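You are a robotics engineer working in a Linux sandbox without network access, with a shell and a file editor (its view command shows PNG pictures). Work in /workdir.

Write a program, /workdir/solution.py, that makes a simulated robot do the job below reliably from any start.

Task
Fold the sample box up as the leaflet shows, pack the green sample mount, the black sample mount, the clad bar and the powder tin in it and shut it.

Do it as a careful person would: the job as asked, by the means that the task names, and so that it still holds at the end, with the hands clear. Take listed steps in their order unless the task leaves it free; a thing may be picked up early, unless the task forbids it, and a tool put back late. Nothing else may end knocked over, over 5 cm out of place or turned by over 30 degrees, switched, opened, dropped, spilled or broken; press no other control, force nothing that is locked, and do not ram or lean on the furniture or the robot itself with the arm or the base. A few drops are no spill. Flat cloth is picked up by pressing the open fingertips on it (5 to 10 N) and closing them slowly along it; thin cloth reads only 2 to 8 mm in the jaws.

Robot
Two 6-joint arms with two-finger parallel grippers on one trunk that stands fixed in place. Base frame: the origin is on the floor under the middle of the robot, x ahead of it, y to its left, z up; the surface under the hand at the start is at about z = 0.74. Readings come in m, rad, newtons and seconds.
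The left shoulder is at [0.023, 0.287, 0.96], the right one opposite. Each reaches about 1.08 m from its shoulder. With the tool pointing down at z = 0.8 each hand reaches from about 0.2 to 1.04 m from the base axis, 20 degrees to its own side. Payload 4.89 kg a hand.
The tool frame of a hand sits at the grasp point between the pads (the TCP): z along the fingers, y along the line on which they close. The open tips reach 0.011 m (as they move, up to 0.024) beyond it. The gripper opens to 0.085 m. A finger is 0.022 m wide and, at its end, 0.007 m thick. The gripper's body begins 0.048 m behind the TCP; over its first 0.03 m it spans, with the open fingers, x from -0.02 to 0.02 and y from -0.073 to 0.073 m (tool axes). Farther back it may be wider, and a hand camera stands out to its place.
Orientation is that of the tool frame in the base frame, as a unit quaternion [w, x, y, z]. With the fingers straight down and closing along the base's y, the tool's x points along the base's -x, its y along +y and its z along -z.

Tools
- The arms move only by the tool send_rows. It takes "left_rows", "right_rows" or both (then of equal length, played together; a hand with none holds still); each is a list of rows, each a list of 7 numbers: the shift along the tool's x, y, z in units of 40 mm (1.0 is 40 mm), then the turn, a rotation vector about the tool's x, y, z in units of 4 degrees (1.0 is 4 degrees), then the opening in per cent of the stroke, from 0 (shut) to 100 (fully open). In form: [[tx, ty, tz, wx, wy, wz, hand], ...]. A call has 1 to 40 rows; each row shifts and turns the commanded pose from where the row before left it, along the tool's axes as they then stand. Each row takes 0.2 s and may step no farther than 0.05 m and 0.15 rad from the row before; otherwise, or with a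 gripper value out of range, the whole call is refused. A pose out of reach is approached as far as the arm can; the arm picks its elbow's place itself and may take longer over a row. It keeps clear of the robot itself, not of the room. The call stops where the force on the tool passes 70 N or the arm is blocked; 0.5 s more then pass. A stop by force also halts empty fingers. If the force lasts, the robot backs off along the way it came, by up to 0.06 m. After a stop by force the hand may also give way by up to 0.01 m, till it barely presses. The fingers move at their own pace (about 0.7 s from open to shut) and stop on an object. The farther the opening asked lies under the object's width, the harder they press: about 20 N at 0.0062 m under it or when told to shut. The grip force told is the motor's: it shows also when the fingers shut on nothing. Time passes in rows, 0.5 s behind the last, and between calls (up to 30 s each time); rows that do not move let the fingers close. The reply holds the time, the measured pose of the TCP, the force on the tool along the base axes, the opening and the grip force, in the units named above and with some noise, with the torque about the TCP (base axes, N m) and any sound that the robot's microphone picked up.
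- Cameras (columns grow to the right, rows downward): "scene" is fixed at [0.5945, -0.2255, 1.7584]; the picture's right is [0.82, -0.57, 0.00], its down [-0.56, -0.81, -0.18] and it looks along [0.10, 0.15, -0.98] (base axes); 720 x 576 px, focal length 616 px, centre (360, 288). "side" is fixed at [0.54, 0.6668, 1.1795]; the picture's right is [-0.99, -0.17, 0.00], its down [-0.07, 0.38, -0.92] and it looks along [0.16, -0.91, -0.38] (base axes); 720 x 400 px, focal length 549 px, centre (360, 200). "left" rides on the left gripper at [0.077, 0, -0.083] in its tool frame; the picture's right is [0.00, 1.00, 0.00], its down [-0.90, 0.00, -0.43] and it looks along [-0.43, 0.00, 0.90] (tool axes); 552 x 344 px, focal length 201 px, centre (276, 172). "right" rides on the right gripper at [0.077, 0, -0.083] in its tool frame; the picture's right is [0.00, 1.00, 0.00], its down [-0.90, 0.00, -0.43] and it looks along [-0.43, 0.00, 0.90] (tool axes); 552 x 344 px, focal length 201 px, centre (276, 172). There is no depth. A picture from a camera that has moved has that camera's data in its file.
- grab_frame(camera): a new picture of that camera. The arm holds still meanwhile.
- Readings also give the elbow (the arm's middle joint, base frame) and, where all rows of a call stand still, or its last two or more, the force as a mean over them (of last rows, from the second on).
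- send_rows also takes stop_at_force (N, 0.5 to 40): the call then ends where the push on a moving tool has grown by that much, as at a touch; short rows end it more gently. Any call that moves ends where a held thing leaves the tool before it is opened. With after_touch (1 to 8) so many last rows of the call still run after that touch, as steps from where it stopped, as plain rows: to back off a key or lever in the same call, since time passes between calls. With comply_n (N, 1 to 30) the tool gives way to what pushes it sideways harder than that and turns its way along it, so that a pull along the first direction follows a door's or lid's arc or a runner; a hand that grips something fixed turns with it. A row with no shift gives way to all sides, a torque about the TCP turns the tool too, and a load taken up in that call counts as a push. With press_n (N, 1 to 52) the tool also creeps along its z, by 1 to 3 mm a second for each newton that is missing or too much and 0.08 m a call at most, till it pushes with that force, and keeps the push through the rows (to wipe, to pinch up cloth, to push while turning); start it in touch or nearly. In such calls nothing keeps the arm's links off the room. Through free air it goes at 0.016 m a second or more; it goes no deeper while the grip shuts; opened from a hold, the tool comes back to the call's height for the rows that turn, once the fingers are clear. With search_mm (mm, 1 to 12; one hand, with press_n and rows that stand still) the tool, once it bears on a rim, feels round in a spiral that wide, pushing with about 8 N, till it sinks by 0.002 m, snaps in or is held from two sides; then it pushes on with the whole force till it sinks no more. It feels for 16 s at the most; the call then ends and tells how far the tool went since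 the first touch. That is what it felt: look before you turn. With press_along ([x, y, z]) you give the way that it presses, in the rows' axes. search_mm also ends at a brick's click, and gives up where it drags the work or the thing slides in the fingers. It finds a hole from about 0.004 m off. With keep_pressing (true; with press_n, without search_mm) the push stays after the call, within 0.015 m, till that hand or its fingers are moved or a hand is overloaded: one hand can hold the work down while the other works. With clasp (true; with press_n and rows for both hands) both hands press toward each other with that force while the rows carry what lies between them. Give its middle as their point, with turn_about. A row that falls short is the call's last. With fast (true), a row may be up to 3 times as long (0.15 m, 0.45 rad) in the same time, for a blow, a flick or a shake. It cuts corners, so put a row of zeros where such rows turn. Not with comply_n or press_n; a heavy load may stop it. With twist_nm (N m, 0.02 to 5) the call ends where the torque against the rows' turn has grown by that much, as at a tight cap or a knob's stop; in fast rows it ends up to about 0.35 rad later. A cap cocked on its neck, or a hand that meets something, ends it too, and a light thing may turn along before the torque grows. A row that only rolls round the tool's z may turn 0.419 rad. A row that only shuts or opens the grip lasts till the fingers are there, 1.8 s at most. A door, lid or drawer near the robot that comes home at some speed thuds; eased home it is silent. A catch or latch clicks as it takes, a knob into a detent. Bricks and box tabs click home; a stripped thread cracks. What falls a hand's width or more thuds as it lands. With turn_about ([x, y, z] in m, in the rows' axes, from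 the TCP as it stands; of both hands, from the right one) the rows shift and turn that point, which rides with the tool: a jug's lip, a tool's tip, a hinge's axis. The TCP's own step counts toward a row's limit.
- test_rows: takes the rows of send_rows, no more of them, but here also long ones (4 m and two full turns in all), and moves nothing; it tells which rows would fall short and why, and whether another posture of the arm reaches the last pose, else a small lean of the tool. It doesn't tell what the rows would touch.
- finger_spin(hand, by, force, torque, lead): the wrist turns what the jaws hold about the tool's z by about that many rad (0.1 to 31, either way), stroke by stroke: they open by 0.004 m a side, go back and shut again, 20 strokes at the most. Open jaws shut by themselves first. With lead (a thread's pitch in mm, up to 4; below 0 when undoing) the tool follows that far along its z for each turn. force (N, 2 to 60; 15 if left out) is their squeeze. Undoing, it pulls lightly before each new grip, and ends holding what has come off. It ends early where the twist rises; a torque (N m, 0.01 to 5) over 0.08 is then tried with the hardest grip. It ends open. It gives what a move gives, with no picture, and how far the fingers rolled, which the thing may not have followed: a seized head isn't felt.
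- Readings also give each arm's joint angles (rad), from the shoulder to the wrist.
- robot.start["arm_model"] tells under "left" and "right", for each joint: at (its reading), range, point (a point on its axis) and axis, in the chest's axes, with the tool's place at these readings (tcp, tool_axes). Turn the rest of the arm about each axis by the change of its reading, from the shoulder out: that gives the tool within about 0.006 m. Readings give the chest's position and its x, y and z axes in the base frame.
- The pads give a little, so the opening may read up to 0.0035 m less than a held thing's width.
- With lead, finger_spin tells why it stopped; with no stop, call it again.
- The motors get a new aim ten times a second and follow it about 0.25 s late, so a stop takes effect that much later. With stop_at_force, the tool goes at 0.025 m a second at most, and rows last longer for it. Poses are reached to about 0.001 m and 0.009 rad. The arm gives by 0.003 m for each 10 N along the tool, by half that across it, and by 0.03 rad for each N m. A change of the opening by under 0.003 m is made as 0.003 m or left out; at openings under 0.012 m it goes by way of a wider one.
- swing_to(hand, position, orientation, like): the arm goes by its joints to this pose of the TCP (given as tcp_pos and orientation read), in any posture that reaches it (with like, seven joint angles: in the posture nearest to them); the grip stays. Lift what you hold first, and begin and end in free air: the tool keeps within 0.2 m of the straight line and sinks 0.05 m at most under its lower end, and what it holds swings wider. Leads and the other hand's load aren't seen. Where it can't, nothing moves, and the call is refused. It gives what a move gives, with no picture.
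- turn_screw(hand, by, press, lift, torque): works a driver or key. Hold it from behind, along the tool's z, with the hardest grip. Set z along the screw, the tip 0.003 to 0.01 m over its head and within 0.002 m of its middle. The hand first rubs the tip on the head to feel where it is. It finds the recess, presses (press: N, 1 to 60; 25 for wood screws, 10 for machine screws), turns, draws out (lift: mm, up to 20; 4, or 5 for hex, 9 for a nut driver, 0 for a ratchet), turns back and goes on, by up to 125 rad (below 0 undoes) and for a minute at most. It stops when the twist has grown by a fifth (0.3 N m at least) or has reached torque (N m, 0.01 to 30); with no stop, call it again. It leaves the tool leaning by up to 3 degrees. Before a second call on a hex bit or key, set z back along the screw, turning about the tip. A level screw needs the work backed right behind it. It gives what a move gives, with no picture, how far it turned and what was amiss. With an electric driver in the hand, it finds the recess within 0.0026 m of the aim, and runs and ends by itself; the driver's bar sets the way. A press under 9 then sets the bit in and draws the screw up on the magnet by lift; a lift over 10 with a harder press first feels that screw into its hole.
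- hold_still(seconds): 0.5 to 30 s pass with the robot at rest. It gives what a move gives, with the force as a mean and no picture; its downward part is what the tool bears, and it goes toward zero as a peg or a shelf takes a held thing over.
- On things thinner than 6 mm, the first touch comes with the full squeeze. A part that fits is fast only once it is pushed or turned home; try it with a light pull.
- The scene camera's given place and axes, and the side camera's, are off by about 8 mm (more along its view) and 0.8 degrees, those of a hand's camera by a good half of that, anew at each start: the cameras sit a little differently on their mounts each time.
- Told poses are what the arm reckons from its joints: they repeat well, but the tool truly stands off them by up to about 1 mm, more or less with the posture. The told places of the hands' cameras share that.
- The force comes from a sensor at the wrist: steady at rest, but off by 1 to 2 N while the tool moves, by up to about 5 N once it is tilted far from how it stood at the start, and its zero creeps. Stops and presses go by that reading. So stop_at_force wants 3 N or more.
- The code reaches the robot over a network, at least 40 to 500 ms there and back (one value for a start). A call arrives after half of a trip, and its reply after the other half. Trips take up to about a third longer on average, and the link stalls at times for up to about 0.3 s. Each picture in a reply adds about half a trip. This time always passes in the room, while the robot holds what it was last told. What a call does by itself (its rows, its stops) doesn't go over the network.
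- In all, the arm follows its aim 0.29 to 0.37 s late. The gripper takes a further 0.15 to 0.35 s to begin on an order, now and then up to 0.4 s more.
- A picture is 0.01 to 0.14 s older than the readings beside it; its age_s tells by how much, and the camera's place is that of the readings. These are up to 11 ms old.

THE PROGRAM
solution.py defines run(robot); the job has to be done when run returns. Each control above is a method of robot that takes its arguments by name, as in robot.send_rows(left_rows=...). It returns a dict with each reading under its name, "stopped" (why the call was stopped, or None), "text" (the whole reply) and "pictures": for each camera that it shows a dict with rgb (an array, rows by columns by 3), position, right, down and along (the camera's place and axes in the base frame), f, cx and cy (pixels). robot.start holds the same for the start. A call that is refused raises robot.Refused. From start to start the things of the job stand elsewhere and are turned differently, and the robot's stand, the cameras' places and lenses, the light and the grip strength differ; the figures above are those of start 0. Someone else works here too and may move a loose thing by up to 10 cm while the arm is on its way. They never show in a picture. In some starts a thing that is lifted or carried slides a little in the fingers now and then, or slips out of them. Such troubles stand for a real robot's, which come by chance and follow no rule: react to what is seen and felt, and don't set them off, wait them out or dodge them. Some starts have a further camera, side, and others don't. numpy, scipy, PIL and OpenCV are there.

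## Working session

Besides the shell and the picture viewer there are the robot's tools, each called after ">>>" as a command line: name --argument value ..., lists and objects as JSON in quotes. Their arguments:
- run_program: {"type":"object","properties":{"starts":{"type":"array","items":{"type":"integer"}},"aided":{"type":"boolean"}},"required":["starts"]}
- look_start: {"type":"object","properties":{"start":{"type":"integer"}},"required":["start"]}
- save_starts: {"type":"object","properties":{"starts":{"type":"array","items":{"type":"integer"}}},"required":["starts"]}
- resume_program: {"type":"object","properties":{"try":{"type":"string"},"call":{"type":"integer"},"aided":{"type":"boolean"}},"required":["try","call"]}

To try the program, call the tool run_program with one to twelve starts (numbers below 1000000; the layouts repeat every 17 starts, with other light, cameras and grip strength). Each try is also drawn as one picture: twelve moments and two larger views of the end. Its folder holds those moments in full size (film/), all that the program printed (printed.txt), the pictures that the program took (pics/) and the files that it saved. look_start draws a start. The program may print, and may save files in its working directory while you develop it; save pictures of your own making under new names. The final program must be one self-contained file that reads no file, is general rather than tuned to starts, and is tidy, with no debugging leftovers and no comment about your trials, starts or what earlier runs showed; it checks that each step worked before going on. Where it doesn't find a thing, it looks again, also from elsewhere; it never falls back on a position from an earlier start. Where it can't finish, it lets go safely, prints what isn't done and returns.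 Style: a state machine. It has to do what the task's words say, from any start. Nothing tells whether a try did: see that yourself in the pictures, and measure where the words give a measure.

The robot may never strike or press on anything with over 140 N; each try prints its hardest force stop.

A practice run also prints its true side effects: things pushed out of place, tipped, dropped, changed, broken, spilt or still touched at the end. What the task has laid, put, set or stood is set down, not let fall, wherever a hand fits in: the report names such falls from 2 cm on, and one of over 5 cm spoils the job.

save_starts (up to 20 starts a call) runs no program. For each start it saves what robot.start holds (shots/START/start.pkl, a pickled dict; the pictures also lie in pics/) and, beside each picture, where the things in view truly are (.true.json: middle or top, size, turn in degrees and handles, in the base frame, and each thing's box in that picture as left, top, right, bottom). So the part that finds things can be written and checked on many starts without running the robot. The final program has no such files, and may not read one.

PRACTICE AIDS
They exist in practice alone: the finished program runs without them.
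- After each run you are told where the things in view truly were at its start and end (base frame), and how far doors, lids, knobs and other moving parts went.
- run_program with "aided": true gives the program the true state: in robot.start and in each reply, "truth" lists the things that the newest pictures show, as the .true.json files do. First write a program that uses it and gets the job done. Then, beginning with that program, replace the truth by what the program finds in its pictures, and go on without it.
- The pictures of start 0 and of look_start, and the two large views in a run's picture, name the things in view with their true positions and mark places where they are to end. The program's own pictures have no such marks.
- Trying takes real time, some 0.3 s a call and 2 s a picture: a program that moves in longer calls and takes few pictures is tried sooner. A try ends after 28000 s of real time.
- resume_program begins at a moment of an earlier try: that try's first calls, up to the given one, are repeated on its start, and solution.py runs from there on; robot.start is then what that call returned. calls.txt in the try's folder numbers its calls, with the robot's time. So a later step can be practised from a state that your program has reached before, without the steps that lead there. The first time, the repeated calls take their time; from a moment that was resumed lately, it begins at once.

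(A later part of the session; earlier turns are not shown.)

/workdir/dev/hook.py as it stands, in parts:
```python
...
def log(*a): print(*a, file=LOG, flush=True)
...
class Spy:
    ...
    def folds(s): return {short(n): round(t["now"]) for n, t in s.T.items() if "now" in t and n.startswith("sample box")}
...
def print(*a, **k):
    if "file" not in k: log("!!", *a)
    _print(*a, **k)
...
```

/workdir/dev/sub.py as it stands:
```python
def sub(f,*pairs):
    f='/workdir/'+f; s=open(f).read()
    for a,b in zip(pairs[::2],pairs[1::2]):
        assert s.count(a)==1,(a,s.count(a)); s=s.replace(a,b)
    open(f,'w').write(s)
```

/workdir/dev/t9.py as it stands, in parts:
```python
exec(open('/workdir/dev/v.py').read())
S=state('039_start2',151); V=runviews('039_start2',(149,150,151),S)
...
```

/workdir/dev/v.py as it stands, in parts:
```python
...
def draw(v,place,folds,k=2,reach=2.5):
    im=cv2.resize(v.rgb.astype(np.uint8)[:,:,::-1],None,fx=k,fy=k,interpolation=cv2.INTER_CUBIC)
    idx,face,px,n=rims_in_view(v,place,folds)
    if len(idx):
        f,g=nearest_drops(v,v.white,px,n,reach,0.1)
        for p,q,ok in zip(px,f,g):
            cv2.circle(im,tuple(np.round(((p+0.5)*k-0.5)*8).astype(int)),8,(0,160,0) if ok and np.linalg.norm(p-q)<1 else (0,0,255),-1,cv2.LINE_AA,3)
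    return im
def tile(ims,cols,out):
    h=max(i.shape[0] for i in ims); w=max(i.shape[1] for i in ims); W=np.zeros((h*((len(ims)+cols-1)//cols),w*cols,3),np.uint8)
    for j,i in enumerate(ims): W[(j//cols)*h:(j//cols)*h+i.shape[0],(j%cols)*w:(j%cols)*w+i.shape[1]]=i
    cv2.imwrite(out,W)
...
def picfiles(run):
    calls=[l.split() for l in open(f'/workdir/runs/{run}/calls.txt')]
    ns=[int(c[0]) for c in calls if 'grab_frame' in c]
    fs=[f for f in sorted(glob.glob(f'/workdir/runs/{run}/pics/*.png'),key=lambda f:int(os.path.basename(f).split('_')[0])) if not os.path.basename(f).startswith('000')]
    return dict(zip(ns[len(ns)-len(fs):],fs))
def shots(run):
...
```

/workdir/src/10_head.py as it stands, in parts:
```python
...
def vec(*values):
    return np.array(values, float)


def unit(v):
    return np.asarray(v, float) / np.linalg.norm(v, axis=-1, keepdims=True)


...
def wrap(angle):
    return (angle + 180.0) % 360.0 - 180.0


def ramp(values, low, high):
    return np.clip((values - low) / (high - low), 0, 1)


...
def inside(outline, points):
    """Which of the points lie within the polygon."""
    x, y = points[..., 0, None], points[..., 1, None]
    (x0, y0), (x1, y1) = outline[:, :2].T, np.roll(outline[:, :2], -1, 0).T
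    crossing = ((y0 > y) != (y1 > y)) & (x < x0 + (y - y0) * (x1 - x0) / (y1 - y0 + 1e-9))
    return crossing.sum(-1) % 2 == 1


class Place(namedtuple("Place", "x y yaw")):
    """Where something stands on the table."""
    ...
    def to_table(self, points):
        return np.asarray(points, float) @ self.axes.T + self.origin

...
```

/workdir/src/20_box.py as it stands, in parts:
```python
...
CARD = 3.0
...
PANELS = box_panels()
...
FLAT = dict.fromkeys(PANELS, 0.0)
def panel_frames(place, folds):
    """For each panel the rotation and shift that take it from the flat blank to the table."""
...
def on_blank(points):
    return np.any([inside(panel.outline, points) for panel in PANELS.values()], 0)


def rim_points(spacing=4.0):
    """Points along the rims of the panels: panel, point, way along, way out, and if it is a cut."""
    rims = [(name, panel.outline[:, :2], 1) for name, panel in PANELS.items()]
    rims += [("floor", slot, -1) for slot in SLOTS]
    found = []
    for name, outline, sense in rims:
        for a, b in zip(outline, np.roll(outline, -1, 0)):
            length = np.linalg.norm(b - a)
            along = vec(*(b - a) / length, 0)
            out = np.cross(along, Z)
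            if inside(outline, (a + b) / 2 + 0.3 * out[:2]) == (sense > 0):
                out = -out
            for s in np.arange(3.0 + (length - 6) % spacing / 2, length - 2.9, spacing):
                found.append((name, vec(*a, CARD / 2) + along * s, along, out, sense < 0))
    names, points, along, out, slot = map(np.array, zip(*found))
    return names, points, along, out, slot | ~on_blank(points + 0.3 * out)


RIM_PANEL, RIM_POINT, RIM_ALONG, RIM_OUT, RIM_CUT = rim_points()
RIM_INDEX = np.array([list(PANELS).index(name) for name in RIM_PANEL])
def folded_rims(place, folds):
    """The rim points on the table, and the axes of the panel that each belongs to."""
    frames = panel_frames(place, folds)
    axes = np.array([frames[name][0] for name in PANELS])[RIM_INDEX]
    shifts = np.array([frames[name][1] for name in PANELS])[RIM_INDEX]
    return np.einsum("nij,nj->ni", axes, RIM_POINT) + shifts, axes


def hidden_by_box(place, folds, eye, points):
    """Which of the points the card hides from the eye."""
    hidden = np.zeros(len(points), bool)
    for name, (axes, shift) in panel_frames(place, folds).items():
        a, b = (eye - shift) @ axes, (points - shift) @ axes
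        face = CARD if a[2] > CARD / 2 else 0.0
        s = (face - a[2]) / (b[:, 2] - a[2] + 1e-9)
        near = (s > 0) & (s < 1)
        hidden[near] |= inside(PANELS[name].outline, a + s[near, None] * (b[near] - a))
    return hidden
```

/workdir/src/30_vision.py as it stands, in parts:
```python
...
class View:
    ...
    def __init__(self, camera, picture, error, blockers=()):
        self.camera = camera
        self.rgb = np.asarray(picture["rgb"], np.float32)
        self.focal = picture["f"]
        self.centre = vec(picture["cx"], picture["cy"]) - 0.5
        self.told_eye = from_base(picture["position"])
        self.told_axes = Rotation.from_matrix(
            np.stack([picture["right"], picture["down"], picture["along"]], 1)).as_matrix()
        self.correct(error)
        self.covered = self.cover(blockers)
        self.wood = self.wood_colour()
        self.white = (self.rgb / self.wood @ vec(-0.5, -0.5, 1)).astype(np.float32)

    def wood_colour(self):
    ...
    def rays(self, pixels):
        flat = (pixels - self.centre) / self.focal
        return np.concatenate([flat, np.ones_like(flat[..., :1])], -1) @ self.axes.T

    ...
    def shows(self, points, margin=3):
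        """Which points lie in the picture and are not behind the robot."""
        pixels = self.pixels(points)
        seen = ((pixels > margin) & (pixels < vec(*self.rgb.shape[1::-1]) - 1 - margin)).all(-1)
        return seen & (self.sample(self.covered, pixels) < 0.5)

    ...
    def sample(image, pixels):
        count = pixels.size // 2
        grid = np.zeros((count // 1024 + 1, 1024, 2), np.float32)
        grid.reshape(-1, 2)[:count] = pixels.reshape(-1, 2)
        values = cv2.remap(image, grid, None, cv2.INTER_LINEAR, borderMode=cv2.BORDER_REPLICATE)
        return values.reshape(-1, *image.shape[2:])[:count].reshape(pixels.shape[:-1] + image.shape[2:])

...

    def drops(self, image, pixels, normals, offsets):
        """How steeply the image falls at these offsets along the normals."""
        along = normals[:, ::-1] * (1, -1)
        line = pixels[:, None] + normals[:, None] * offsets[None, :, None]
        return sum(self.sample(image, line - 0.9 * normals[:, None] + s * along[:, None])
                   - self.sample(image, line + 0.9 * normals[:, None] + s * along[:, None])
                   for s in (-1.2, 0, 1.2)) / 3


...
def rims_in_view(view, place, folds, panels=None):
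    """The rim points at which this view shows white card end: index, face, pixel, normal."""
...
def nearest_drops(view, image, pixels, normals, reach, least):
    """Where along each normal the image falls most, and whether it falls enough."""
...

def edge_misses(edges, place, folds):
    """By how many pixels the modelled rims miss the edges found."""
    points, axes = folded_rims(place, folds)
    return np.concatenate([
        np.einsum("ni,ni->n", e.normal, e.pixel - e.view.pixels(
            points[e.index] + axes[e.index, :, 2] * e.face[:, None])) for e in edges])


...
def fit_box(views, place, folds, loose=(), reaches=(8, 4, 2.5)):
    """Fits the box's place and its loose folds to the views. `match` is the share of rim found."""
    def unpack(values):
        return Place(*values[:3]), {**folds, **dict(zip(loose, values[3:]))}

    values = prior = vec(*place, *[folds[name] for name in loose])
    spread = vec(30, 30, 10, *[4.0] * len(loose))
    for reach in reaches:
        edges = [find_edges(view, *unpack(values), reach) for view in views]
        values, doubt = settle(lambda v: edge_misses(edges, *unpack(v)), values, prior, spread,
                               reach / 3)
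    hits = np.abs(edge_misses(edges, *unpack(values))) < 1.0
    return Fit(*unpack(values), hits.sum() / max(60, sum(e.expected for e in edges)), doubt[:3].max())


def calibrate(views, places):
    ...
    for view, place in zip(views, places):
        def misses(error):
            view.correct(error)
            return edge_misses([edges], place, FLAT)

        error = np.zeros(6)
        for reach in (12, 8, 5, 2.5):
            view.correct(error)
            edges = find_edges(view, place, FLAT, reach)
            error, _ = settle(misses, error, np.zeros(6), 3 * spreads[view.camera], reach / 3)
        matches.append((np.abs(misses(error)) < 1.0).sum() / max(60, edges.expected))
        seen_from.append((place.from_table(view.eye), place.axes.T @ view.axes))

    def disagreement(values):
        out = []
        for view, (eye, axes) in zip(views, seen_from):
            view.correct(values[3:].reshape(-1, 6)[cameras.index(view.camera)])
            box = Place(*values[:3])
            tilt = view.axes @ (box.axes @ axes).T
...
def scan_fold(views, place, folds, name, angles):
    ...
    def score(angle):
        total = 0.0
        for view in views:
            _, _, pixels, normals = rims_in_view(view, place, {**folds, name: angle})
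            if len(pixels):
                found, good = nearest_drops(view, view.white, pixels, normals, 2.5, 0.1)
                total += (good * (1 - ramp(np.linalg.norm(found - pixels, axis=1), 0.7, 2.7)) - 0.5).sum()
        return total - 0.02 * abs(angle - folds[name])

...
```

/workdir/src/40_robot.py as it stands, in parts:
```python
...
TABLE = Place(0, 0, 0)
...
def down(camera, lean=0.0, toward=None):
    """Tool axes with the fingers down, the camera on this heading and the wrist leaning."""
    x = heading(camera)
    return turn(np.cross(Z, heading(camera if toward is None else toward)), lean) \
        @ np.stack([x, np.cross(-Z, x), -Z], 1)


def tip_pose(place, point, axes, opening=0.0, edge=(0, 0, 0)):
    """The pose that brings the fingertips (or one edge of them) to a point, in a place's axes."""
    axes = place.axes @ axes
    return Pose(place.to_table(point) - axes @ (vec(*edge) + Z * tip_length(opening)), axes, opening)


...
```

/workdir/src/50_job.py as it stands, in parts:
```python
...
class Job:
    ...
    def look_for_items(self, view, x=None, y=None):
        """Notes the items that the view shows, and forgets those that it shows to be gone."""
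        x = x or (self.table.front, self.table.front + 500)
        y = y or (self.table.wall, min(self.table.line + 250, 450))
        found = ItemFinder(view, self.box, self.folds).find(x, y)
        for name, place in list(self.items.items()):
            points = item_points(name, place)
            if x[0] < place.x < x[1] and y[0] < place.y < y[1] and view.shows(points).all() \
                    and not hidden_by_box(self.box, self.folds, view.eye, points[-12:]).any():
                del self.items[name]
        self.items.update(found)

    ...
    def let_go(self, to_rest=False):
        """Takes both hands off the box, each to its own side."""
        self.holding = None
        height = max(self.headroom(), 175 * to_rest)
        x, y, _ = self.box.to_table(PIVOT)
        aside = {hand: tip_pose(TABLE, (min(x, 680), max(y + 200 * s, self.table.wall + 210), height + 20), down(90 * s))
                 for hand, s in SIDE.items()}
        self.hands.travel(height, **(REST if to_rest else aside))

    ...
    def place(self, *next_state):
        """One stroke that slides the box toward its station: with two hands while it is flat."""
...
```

```bash
cd /workdir && cp -r src src_v1 && python3 - <<'E'
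exec(open('dev/sub.py').read())
s=open('src/20_box.py').read()
s=s[:s.index('def hidden_by_box')]+'''def card_between(place, folds, eye, points):
    """How white the card looks that hides each point from the eye; 0 where none does.

    Card is the whiter the more it faces up toward the light.
    """
    nearest, white = np.ones(len(points)), np.zeros(len(points))
    for name, (axes, shift) in panel_frames(place, folds).items():
        a, b = (eye - shift) @ axes, (points - shift) @ axes
        side = np.sign(a[2] - CARD / 2)
        s = ((1 + side) * CARD / 2 - a[2]) / (b[:, 2] - a[2] + 1e-9)
        hit = (s > 0) & (s < nearest)
        hit[hit] = inside(PANELS[name].outline, a + s[hit, None] * (b[hit] - a))
        nearest[hit], white[hit] = s[hit], whiteness(side * axes[2, 2])
    return white


def whiteness(upward):
    return 0.2 + 0.8 * ramp(upward, 0.1, 0.7)
'''
open('src/20_box.py','w').write(s)
s=open('src/30_vision.py').read()
a=s.index('    def drops(self'); b=s.index('def edge_misses')
s=s[:a]+'''    def drops(self, kinds, pixels, normals, offsets):
        """How steeply each kind of shade falls at these offsets along the normals."""
        along = normals[:, ::-1] * (1, -1)
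        line = pixels[:, None] + normals[:, None] * offsets[None, :, None]
        falls = sum(self.sample(self.shades, line - 0.9 * normals[:, None] + s * along[:, None])
                    - self.sample(self.shades, line + 0.9 * normals[:, None] + s * along[:, None])
                    for s in (-1.2, 0, 1.2)) / 3
        return falls[np.arange(len(kinds)), :, kinds]


WHITE_ENDS, WHITE_BEGINS, DARK_ENDS = range(3)
Edges = namedtuple("Edges", "view index face kind pixel normal")


def expected_edges(view, place, folds):
    """The edges that the card's rims should make in the view. A cut shows as a dark band."""
    middles, axes = folded_rims(place, folds)
    sight = view.eye - middles
    distance = np.linalg.norm(sight, axis=1)
    facing = np.einsum("ni,ni->n", axes[:, :, 2], sight) / distance
    along, out = (np.einsum("nij,nj->ni", axes, way) for way in (RIM_ALONG, RIM_OUT))
    band = RIM_CUT & (CARD * np.einsum("ni,ni->n", out, sight) / distance ** 2 * view.focal > 1.6)
    own = whiteness(np.sign(facing) * axes[:, 2, 2])
    parts = []
    for face in (np.sign(facing) * CARD / 2, -np.sign(facing) * CARD / 2):
        points = middles + axes[:, :, 2] * face[:, None]
        pixels = view.pixels(points)
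        tangents = view.pixels(points + along) - pixels + 1e-9
        normals = unit(tangents)[:, ::-1] * (1, -1)
        outward = out - axes[:, :, 2] * (np.sign(facing) * band)[:, None] * 5
        normals *= np.sign(np.einsum("ni,ni->n", normals, view.pixels(points + outward / 5) - pixels))[:, None]
        beyond = card_between(place, folds, view.eye, view.eye + view.rays(pixels + 2.5 * normals) * 3000.0)
        if not parts:
            step = own - np.where(band | RIM_SLOT, 0, beyond)
            kind = np.where(step > 0, WHITE_ENDS, WHITE_BEGINS)
            keep = (np.abs(facing) > 0.12) & ((step > 0.45) | (step < -0.45) & RIM_CUT)
        else:
            kind = np.where(beyond > 0.6, WHITE_BEGINS, DARK_ENDS)
            keep = band & (middles[:, 2] > 10)
        keep &= view.shows(points) & (np.linalg.norm(tangents, axis=1) * distance > 0.35 * view.focal)
        keep[keep] = card_between(place, folds, view.eye, (points + 2 * unit(sight))[keep]) == 0
        parts.append([np.flatnonzero(keep), face[keep], kind[keep], pixels[keep], normals[keep]])
    return Edges(view, *map(np.concatenate, zip(*parts)))


def find_edges(expected, reach):
    """Of the expected edges those that the picture shows nearby, each where it is."""
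    view, index, face, kind, pixels, normals = expected
    offsets = np.arange(-reach - 0.5, reach + 0.6, 0.5)
    drop = view.drops(kind, pixels, normals, offsets)
    best = 1 + np.argmax((drop * (1 - 0.4 * (offsets / reach) ** 2))[:, 1:-1], 1)
    a, b, c = (drop[np.arange(len(best)), best + k] for k in (-1, 0, 1))
    shift = offsets[best] + 0.25 * np.clip((c - a) / np.maximum(2 * b - a - c, 1e-6), -2, 2)
    found = pixels + normals * shift[:, None]
    return Edges(view, *(values[b > 0.08] for values in (index, face, kind, found, normals)))


'''+s[b:]
open('src/30_vision.py','w').write(s)
sub('src/30_vision.py',
'''        self.white = (self.rgb / self.wood @ vec(-0.5, -0.5, 1)).astype(np.float32)
''','''        self.shades = (self.rgb / self.wood @ [[-0.5, 0.5, -0.3], [-0.5, 0.5, -0.3], [1, -1, 0]]).astype(np.float32)
''',
'''        edges = [find_edges(view, *unpack(values), reach) for view in views]
''','''        expected = [expected_edges(view, *unpack(values)) for view in views]
        edges = [find_edges(e, reach) for e in expected]
''','sum(e.expected for e in edges)','sum(len(e.index) for e in expected)',
'''            edges = find_edges(view, place, FLAT, reach)
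''','''            expected = expected_edges(view, place, FLAT)
            edges = find_edges(expected, reach)
''','max(60, edges.expected)','max(60, len(expected.index))',
'''            _, _, pixels, normals = rims_in_view(view, place, {**folds, name: angle})
            if len(pixels):
                found, good = nearest_drops(view, view.white, pixels, normals, 2.5, 0.1)
                total += (good * (1 - ramp(np.linalg.norm(found - pixels, axis=1), 0.7, 2.7)) - 0.5).sum()
''','''            expected = expected_edges(view, place, trial)
            misses = edge_misses([find_edges(expected, 3)], place, trial)
            total += (1 - ramp(np.abs(misses), 1, 3)).sum() - 0.4 * len(expected.index)
''','''        total = 0.0
''','''        total, trial = 0.0, {**folds, name: angle}
''')
sub('src/20_box.py','''    return names, points, along, out, slot | ~on_blank(points + 0.3 * out)''','''    return names, points, along, out, slot, slot | ~on_blank(points + 0.3 * out)''',
'RIM_OUT, RIM_CUT =','RIM_OUT, RIM_SLOT, RIM_CUT =','way out, and if it is a cut.','way out, if at a slot, if cut.')
sub('src/50_job.py','not hidden_by_box(self.box, self.folds, view.eye, points[-12:]).any()','not card_between(self.box, self.folds, view.eye, points[-12:]).any()')
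s=open('dev/v.py').read()
a=s.index('    idx,face,px,n='); b=s.index('    return im')
s=s[:a]+'''    E=expected_edges(v,place,folds); F=find_edges(E,reach); m=edge_misses([F],place,folds); ok={(i,f) for i,f,x in zip(F.index,F.face,m) if abs(x)<1}
    for i,f,kind,p in zip(E.index,E.face,E.kind,E.pixel):
        cv2.circle(im,tuple(np.round(((p+0.5)*k-0.5)*8).astype(int)),10,[(0,160,0),(255,120,0),(0,220,220)][kind] if (i,f) in ok else [(0,0,255),(255,0,255),(0,120,255)][kind],-1,cv2.LINE_AA,3)
'''+s[b:]+'''
def truefolds(d):
    T=d['truth']; F={}
    for n in PANELS:
        t=T.get('sample box '+n.replace('wing','lid wing').replace('flap','lid flap'))
        F[n]=t['now'] if t and 'now' in t else d['folds'][n]
    if F['lid']>80: F['back wall']=89.; F['left wing']=F['right wing']=87.
    return F
def looks(run):
    """groups of consecutive pictures"""
    B=shots(run); P=picfiles(run); out=[]
    for n in sorted(B):
        if out and out[-1][-1]==n-1: out[-1].append(n)
        else: out.append([n])
    return [g for g in out if B[g[-1]]['camera']=='scene' and B[g[0]]['box'] and any(np.any(e) for e in B[g[0]]['errors'].values())]
_C={}
def getlook(run,g):
    if run not in _C: _C[run]=shots(run),picfiles(run)
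    B,P=_C[run]; V=[view(P[n],B[n]['errors'][B[n]['camera']],B[n]['balls']) for n in g]; d=B[g[-1]]; t=d['truth']['sample box']
    return V,Place(t['centre'][0]*1000,t['centre'][1]*1000,wrap(t['yaw']+90)),truefolds(d),d
def short(n): return "".join(w[0] for w in n.split()) if n!='flap' else 'fl'
'''
open('dev/v.py','w').write(s)
E
cat > dev/t10.py <<'E'
exec(open('/workdir/dev/v.py').read())
run=sys.argv[1]
for g in looks(run):
    V,T,F,d=getlook(run,g)
    if max(F.values())<20: continue
    t0=time.time(); f=fit_box(V,Place(T.x+2,T.y-2,T.yaw+1),F)
    print(g[-1],len(g),f'm {f.match:.2f} d {f.doubt:.2f}',(f.place.origin-T.origin)[:2].round(1),f'{f.place.yaw-T.yaw:.1f}',' '.join(f'{short(n)}{v:.0f}' for n,v in F.items() if abs(v)>5 and 'ear' not in n),f'{time.time()-t0:.1f}s')
E
python3 dev/t10.py 040_start2
```

```text
82 3 m 0.80 d 0.07 [-1.6  0.2] -0.5 rs88 0.3s
88 3 m 0.85 d 0.09 [-1.   0.2] -0.4 rs88 0.3s
95 3 m 0.80 d 0.09 [-1.8  0.3] -0.4 rs88 0.3s
111 3 m 0.70 d 0.09 [-1.8 -0.7] -0.0 ls88 rs88 0.3s
115 3 m 0.68 d 0.08 [-1.7 -0.4] -0.1 ls88 rs88 0.3s
126 3 m 0.75 d 0.12 [-1.4 -0. ] -0.2 ls89 rs88 0.2s
132 3 m 0.79 d 0.07 [-1.5  0.6] -0.4 ls89 rs88 0.2s
139 3 m 0.73 d 0.08 [-1.6  0.2] -0.4 ls89 rs88 0.2s
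150 3 m 0.75 d 0.08 [-1.7 -0.2] -0.3 ls89 rs89 0.2s
154 3 m 0.79 d 0.07 [-1.3  0.1] -0.3 ls89 rs89 0.2s
164 3 m 0.67 d 0.08 [-0.6  0.8] -0.2 fw52 wt57 iw24 ls89 rs89 0.2s
168 3 m 0.73 d 0.08 [-0.7  0.5] -0.2 fw52 wt57 iw24 ls89 rs89 0.2s
201 3 m 0.66 d 0.08 [-0.6  1.1] -0.6 fw89 wt91 iw88 ls90 rs90 0.2s
206 2 m 0.76 d 0.09 [-0.9  0. ] -0.2 fw89 wt91 iw88 ls90 rs90 0.2s
214 3 m 0.90 d 0.14 [-0.9  0.9] 0.4 fw89 wt91 iw88 ls90 rs90 0.2s
218 2 m 0.77 d 0.08 [-0.8  0.8] 0.4 fw89 wt91 iw88 ls90 rs90 0.2s
226 3 m 0.89 d 0.14 [-0.7  0.5] 0.1 fw89 wt91 iw88 ls90 rs90 0.2s
231 3 m 0.82 d 0.12 [-0.8  0.6] 0.1 fw89 wt91 iw88 ls90 rs90 0.2s
238 3 m 0.65 d 0.12 [-0.7  0.3] 0.1 fw89 wt91 iw88 ls90 rs90 0.2s
252 3 m 0.72 d 0.12 [-1.4 -0. ] 0.3 fw89 wt91 iw88 ls90 rs90 rw66 0.2s
256 3 m 0.83 d 0.12 [-1.3  0. ] 0.3 fw89 wt91 iw88 ls90 rs90 rw66 0.3s
272 3 m 0.83 d 0.12 [-0.8  0.1] 0.4 fw89 wt91 iw88 fl96 ls90 rs90 rw66 0.2s
278 3 m 0.75 d 0.15 [-1.5  0. ] -0.2 fw89 wt91 iw88 fl96 ls90 rs90 rw66 0.2s
285 3 m 0.65 d 0.14 [-1.4  0.1] -0.4 fw89 wt91 iw88 fl96 ls90 rs90 rw66 0.2s
299 3 m 0.66 d 0.12 [-0.7  0.6] -0.1 fw89 wt91 iw88 fl96 ls90 lw66 rs90 rw66 0.2s
305 3 m 0.75 d 0.08 [-0.9  1.2] -0.2 fw89 wt91 iw88 fl96 ls90 lw66 rs90 rw66 0.2s
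312 3 m 0.66 d 0.08 [-1.2  0.6] -0.2 fw89 wt91 iw88 fl96 ls90 lw66 rs90 rw66 0.2s
324 3 m 0.49 d 0.14 [-1.1  0.7] -0.2 fw89 wt91 iw88 fl95 ls90 lw66 rs90 rw66 0.2s
329 3 m 0.70 d 0.09 [-0.6  1.3] -0.4 fw89 wt91 iw88 bw45 fl95 ls90 lw66 rs90 rw66 0.2s
336 3 m 0.66 d 0.09 [-0.5  0.5] -0.5 fw89 wt91 iw88 bw45 fl95 ls90 lw66 rs90 rw66 0.2s
348 3 m 0.65 d 0.13 [-0.2 -0.1] -0.0 fw89 wt91 iw88 bw45 fl95 ls90 lw66 rs90 rw66 0.2s
352 2 m 0.67 d 0.08 [-0.  0.] 0.0 fw89 wt91 iw88 bw45 fl95 ls90 lw66 rs90 rw66 0.2s
360 3 m 0.74 d 0.13 [-0.4  0.8] -0.4 fw89 wt91 iw88 bw42 fl95 ls90 lw66 rs90 rw66 0.2s
364 2 m 0.75 d 0.10 [-0.4  0.5] -0.3 fw89 wt91 iw88 bw42 fl95 ls90 lw66 rs90 rw66 0.2s
372 3 m 0.73 d 0.13 [-0.6  0.9] -0.2 fw89 wt91 iw88 bw41 fl95 ls90 lw66 rs90 rw66 0.2s
375 1 m 0.88 d 0.15 [-0.1  0.8] -0.2 fw89 wt91 iw88 bw41 fl95 ls90 lw66 rs90 rw66 0.1s
388 1 m 0.88 d 0.15 [-0.1  0.8] -0.2 fw89 wt91 iw88 bw41 fl95 ls90 lw66 rs90 rw66 0.1s
401 1 m 0.88 d 0.15 [-0.1  0.8] -0.2 fw89 wt91 iw88 bw41 fl95 ls90 lw66 rs90 rw66 0.1s
414 1 m 0.89 d 0.15 [-0.1 -0.2] -0.2 fw89 wt91 iw88 bw41 fl95 ls90 lw66 rs90 rw66 0.1s
418 1 m 0.89 d 0.15 [-0.1 -0.2] -0.2 fw89 wt91 iw88 bw41 fl95 ls90 lw66 rs90 rw66 0.1s
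420 1 m 0.89 d 0.15 [-0.1 -0.2] -0.2 fw89 wt91 iw88 bw41 fl95 ls90 lw66 rs90 rw66 0.1s
422 1 m 0.88 d 0.15 [-0.1 -0.2] -0.2 fw89 wt91 iw88 bw41 fl95 ls90 lw66 rs90 rw66 0.1s
435 1 m 0.89 d 0.15 [-0.1 -0.2] -0.2 fw89 wt91 iw88 bw41 fl95 ls90 lw66 rs90 rw66 0.1s
439 1 m 0.88 d 0.15 [-0.1 -0.2] -0.2 fw89 wt91 iw88 bw41 fl95 ls90 lw66 rs90 rw66 0.1s
441 1 m 0.88 d 0.15 [-0.1 -0.2] -0.2 fw89 wt91 iw88 bw41 fl95 ls90 lw66 rs90 rw66 0.1s
455 1 m 0.89 d 0.15 [-0.1  0.8] -0.2 fw89 wt91 iw88 bw41 fl95 ls90 lw66 rs90 rw66 0.1s
460 1 m 0.88 d 0.15 [-0.1  0.8] -0.2 fw89 wt91 iw88 bw41 fl95 ls90 lw66 rs90 rw66 0.1s
464 3 m 0.74 d 0.13 [-0.6  0.8] -0.2 fw89 wt91 iw88 bw41 fl95 ls90 lw66 rs90 rw66 0.1s
488 3 m 0.65 d 0.15 [-0.9  0. ] -0.2 fw89 wt91 iw88 bw89 l92 fl95 ls90 lw87 rs90 rw87 0.1s
```

```bash
cd /workdir && cat > dev/t11.py <<'E'
exec(open('/workdir/dev/v.py').read())
run=sys.argv[1]; ims=[]
for g in looks(run):
    if str(g[-1]) in sys.argv[2:]:
        V,T,F,d=getlook(run,g); f=fit_box(V,T,F)
        for v in V:
            if v.camera!='scene': ims.append(draw(v,f.place,F,1.4))
            else:
                c=(v.pixels(f.place.to_table((50,0,0)))*2).astype(int); x=max(0,c[0]-386); y=max(0,c[1]-240); ims.append(draw(v,f.place,F,2)[y:y+481,x:x+772])
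tile(ims,3,'pics/m.png')
E
python3 dev/t11.py 040_start2 115 164 336 488
```

```text
(no output)
```

View /workdir/pics/m.png

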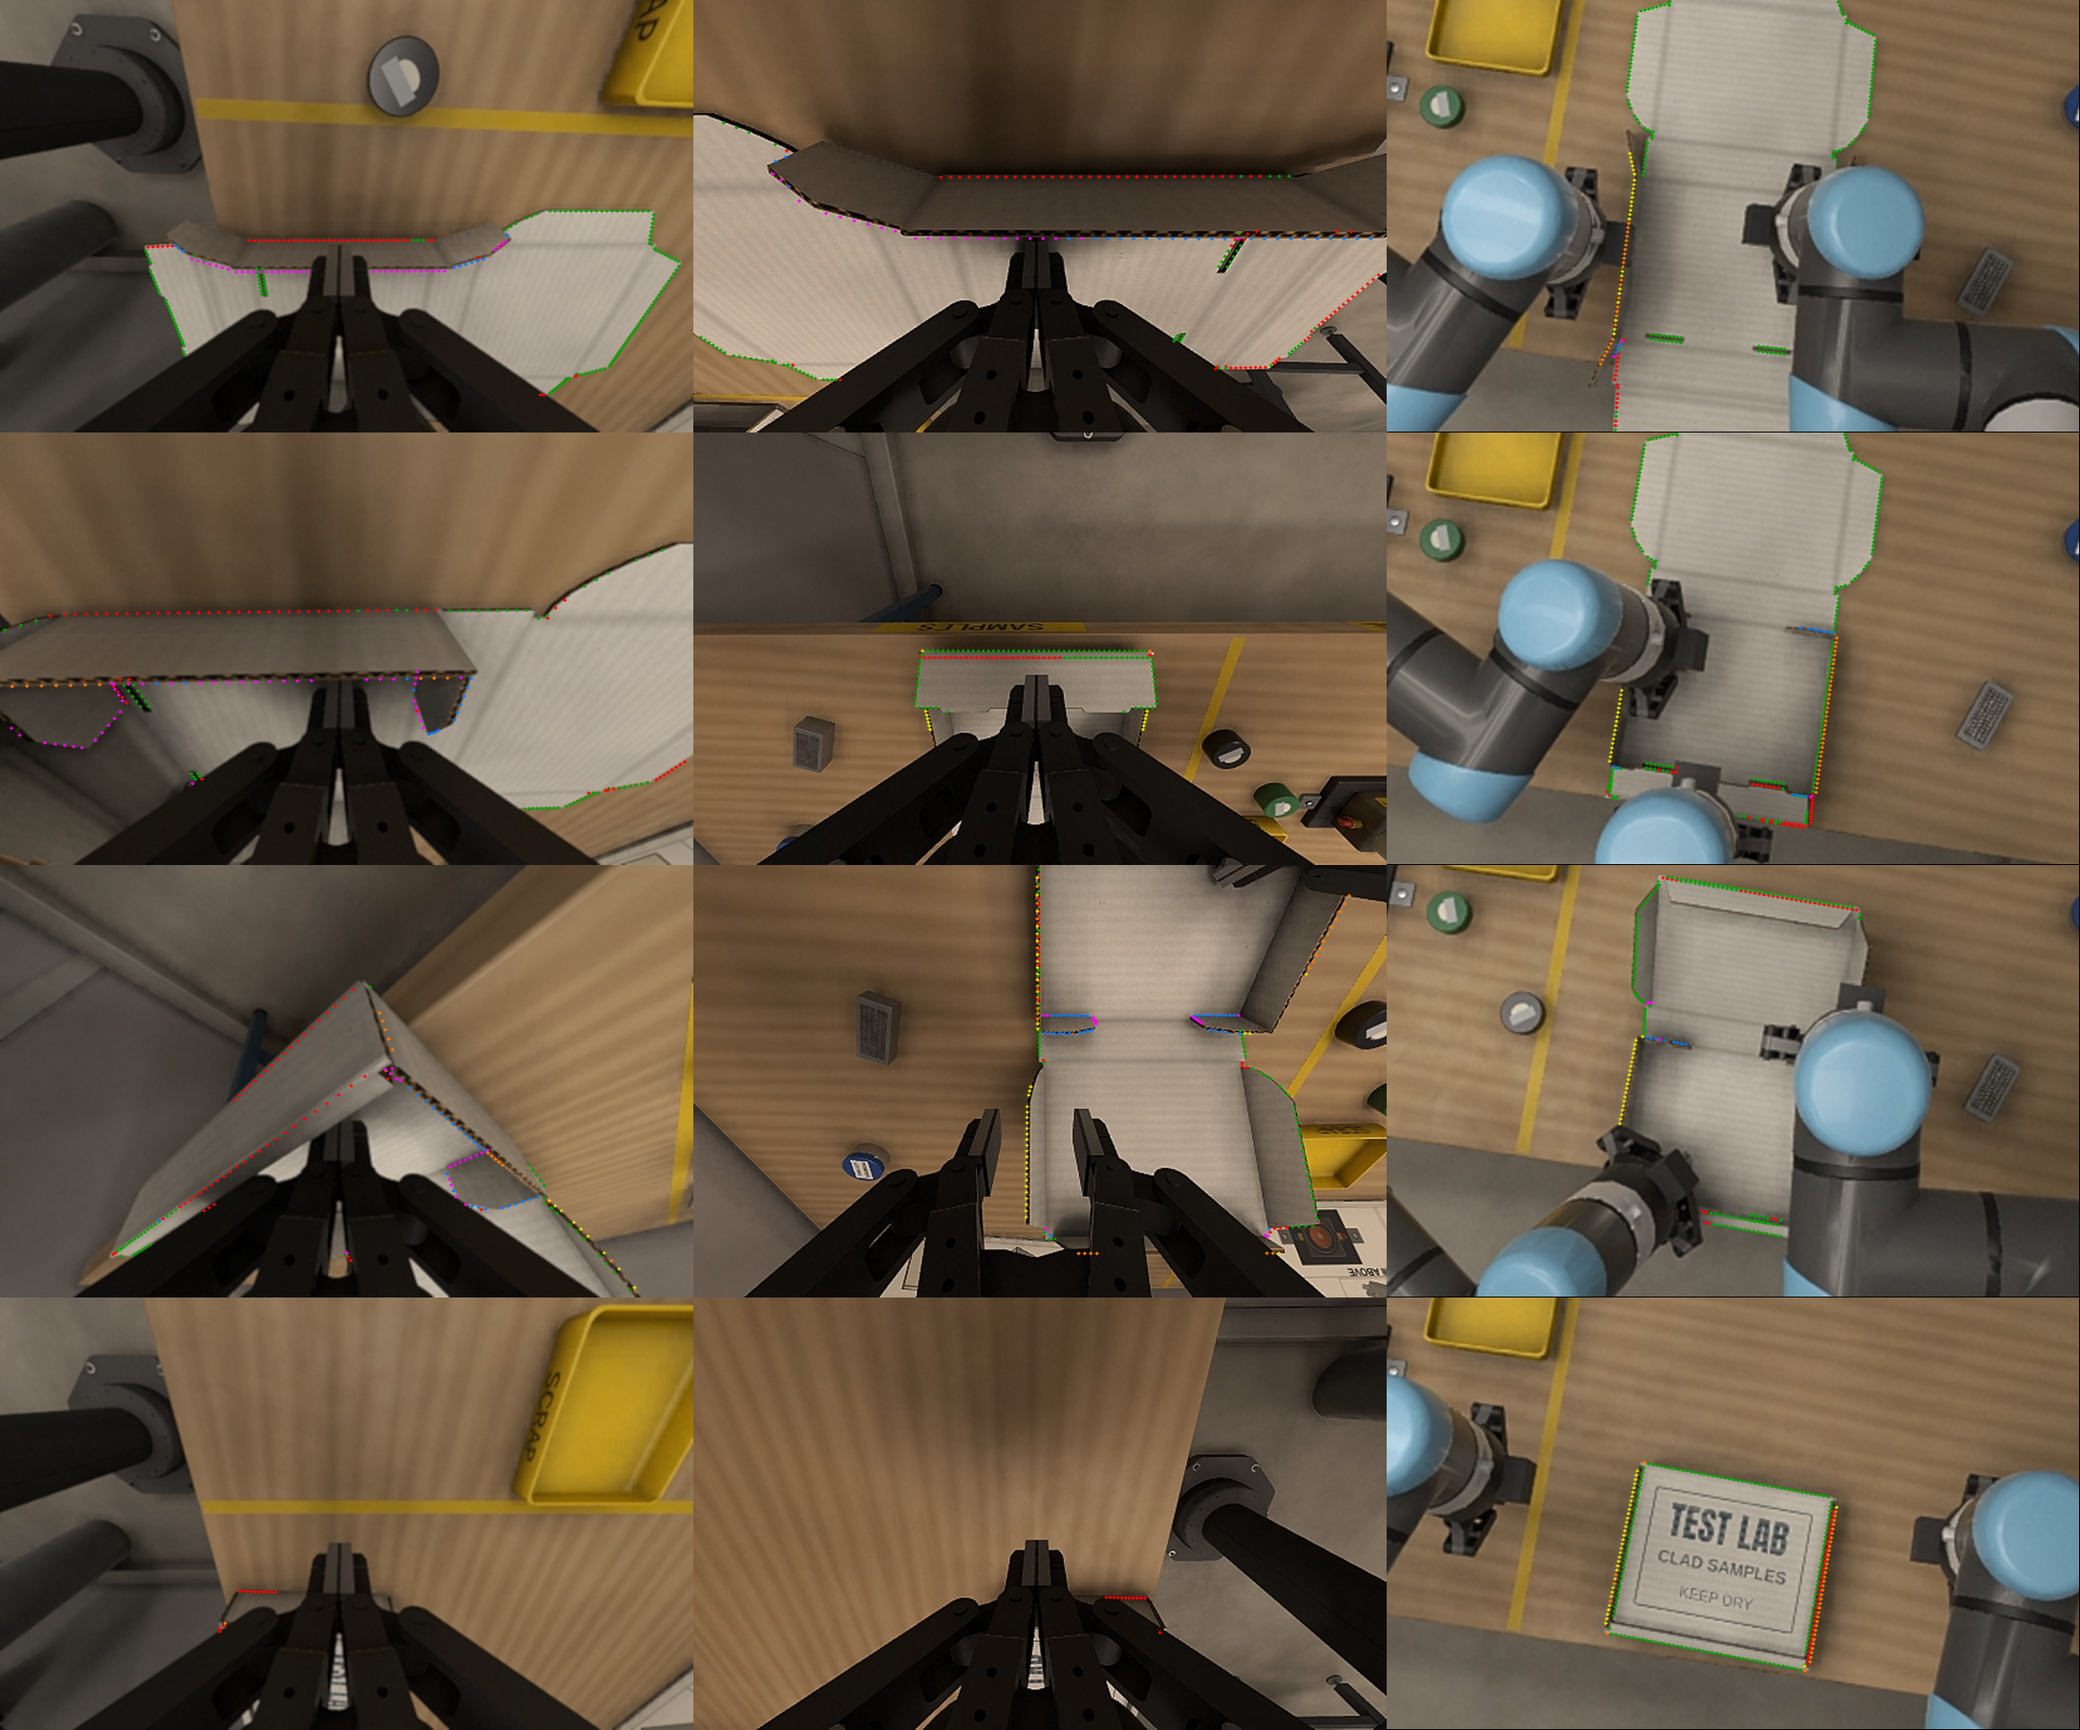

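```bash
cd /workdir && python3 - <<'E'
exec(open('dev/sub.py').read())
sub('src/30_vision.py',
'''(points + 2 * unit(sight))[keep]) == 0
''','''(points + (points - middles + out) / 5)[keep]) == 0
''',
'''        normals = unit(tangents)[:, ::-1] * (1, -1)
''','''        normals = unit(tangents)[:, ::-1] * (1, -1) * np.maximum(view.focal / distance, 1)[:, None]
''',
'''    """By how many pixels the modelled rims miss the edges found."""''','''    """By how many pixels (close up: mm) the modelled rims miss the edges found."""''',
'''        np.einsum("ni,ni->n", e.normal, e.pixel - e.view.pixels(
''','''        np.einsum("ni,ni->n", e.normal / (e.normal ** 2).sum(1)[:, None], e.pixel - e.view.pixels(
''','np.abs(edge_misses(edges, *unpack(values))) < 1.0','np.abs(edge_misses(edges, *unpack(values))) < 1.3')
sub('src/50_job.py','''aside = {hand: tip_pose(TABLE, (min(x, 680), max(y + 200 * s, self.table.wall + 210), height + 20), down(90 * s))''',
'''aside = {hand: tip_pose(TABLE, (min(x, 680), max(y + 200 * s, self.table.wall + 210), height + 20), down(180))''')
E
cat > dev/t12.py <<'E'
exec(open('/workdir/dev/v.py').read())
import re
for run in sys.argv[1:]:
  U={}
  for l in open(f'runs/{run}/log.txt'):
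    m=re.match(r'   look#(\d+) ',l)
    if m: U[int(m[1])]=re.findall(r' (\w+) -?\d+/',l)
  for g in looks(run):
    names=[n for u in U.get(g[-1],[]) for n in PANELS if short(n)==u]
    if not names or len(names)>3: continue
    V,T,F,d=getlook(run,g)
    if 'back wall' in names and F['back wall']<5: F['back wall']=45
    f=fit_box(V,T,F); out=[]
    for n in names:
        a=np.arange(-40 if 'ear' in n else 0,126,5.)
        def sc(x):
            tr={**F,n:x}; tot=0
            for v in V:
                e=expected_edges(v,f.place,tr); m=edge_misses([find_edges(e,3)],f.place,tr); tot+=(1-ramp(np.abs(m),1,3)).sum()-0.4*len(e.index)
            return tot
        s=np.array([sc(x) for x in a]); b=s.argmax(); far=np.abs(a-F[n])>14
        g2=fit_box(V,f.place,{**F,n:a[b]},[n])
        out.append(f"{short(n)} {F[n]:.0f}: {a[b]:.0f}>{g2.folds[n]:.0f} lead {s[~far].max()-s[far].max():.0f}@{a[far][s[far].argmax()]:.0f} vs0 {s[~far].max()-s[a==0][0]:.0f}")
    print(run[-2:],g[-1],f'm {f.match:.2f}',(f.place.origin-T.origin)[:2].round(1),' | '.join(out))
E
python3 dev/t12.py 040_start2 040_start4 040_start8
```

```text
t2 82 m 0.88 [-1.6  0.2] rs 88: 90>86 lead 15@120 vs0 74
t2 111 m 0.91 [-1.9  0.8] ls 88: 90>87 lead 88@105 vs0 131
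t2 126 m 0.87 [-1.4  0.4] ls 89: 90>88 lead 53@125 vs0 87 | lbe 90: 85>88 lead 20@-35 vs0 27 | lfe 84: 85>85 lead 17@65 vs0 24
t2 150 m 0.91 [-1.7 -0.2] rs 89: 85>87 lead 32@120 vs0 87 | rbe 90: 85>88 lead 15@75 vs0 27 | rfe 88: 85>88 lead 15@5 vs0 17
t2 164 m 0.78 [-0.5  0.8] fw 52: 45>46 lead 61@0 vs0 61 | wt 57: 55>58 lead 47@75 vs0 93 | iw 24: 20>25 lead 36@40 vs0 64
t2 201 m 0.80 [-0.6  0.8] fw 89: 90>89 lead 91@125 vs0 137
t2 252 m 0.84 [-1.4  0. ] rw 66: 65>65 lead 15@125 vs0 28
t2 272 m 0.87 [-0.8  0.2] fl 96: 95>95 lead 48@75 vs0 81
t2 299 m 0.75 [-0.7  0.7] lw 66: 65>64 lead 18@100 vs0 40
t2 324 m 0.82 [-0.8  0.7] bw 45: 45>44 lead 185@95 vs0 206
t2 348 m 0.80 [-0.2  0. ] bw 45: 45>44 lead 192@95 vs0 211
t2 464 m 0.84 [-0.5  0.8] bw 41: 40>41 lead 213@125 vs0 219 | l -1: 0>-2 lead 210@15 vs0 0
t2 488 m 0.72 [-0.9  0. ] l 92: 75>91 lead -20@75 vs0 100
t4 180 m 0.89 [-1.7  0.3] rs 89: 85>86 lead 40@50 vs0 68
t4 209 m 0.90 [-1.4  0.2] ls 89: 90>88 lead 68@110 vs0 130
t4 224 m 0.87 [-1.6  0.2] ls 89: 90>88 lead 54@110 vs0 97 | lbe 91: 90>88 lead 29@-35 vs0 34 | lfe 85: 85>85 lead 10@65 vs0 18
t4 248 m 0.79 [-1.6 -0.6] rs 89: 85>87 lead 54@70 vs0 63 | rbe 92: 90>90 lead 11@65 vs0 19 | rfe 91: 90>91 lead 7@55 vs0 13
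t4 262 m 0.69 [-0.8 -0.9] fw 52: 55>53 lead 68@20 vs0 103 | wt 57: 60>57 lead 29@75 vs0 94 | iw 25: 20>24 lead 37@40 vs0 64
t4 345 m 0.78 [-1.1 -0.9] fw 89: 90>90 lead 94@20 vs0 119
t4 372 m 0.81 [-0.7 -0.8] rw 66: 65>63 lead 16@80 vs0 28
t4 392 m 0.73 [-0.7 -0.3] fl 94: 95>94 lead 59@75 vs0 91
t4 419 m 0.83 [-1.5  0. ] lw 66: 65>63 lead 2@110 vs0 54
t4 444 m 0.73 [-0.7 -0.4] bw 45: 45>44 lead 230@80 vs0 258
t4 487 m 0.89 [-0.7 -0.3] bw 45: 45>44 lead 239@80 vs0 268 | l 0: 0>-1 lead 231@55 vs0 0
t4 511 m 0.76 [-1.9 -0.2] l 92: 85>94 lead 48@75 vs0 133
t8 55 m 0.97 [-0.7  0.1] rs 89: 90>89 lead 9@115 vs0 68
t8 111 m 0.93 [-1.4 -0.4] ls 88: 90>87 lead 55@125 vs0 124
t8 126 m 0.87 [-0.9 -0.6] ls 86: 85>85 lead 51@125 vs0 93 | lbe 91: 90>89 lead 21@-30 vs0 30 | lfe 96: 95>96 lead 20@50 vs0 24
t8 150 m 0.89 [-1.5  0.3] rs 90: 90>88 lead 12@125 vs0 60 | rbe 91: 90>90 lead 14@40 vs0 22 | rfe 92: 90>91 lead 8@5 vs0 12
t8 164 m 0.75 [-0.9  0.2] fw 52: 55>54 lead 64@15 vs0 112 | wt 57: 60>61 lead 29@75 vs0 107 | iw 24: 20>24 lead 22@40 vs0 48
t8 199 m 0.84 [-0.6  1.4] fw 89: 90>90 lead 125@125 vs0 153
t8 226 m 0.86 [-1.  -0.5] rw 65: 125>124 lead -6@125 vs0 25
t8 246 m 0.85 [-0.4  0.2] fl 96: 95>95 lead 44@30 vs0 75
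t8 300 m 0.82 [-0.7 -0.2] lw 67: 125>128 lead -18@125 vs0 49
t8 324 m 0.82 [-0.4 -0.4] bw 45: 45>45 lead 180@0 vs0 180
t8 349 m 0.82 [ 0.1 -0.4] bw 45: 45>45 lead 182@0 vs0 182
```

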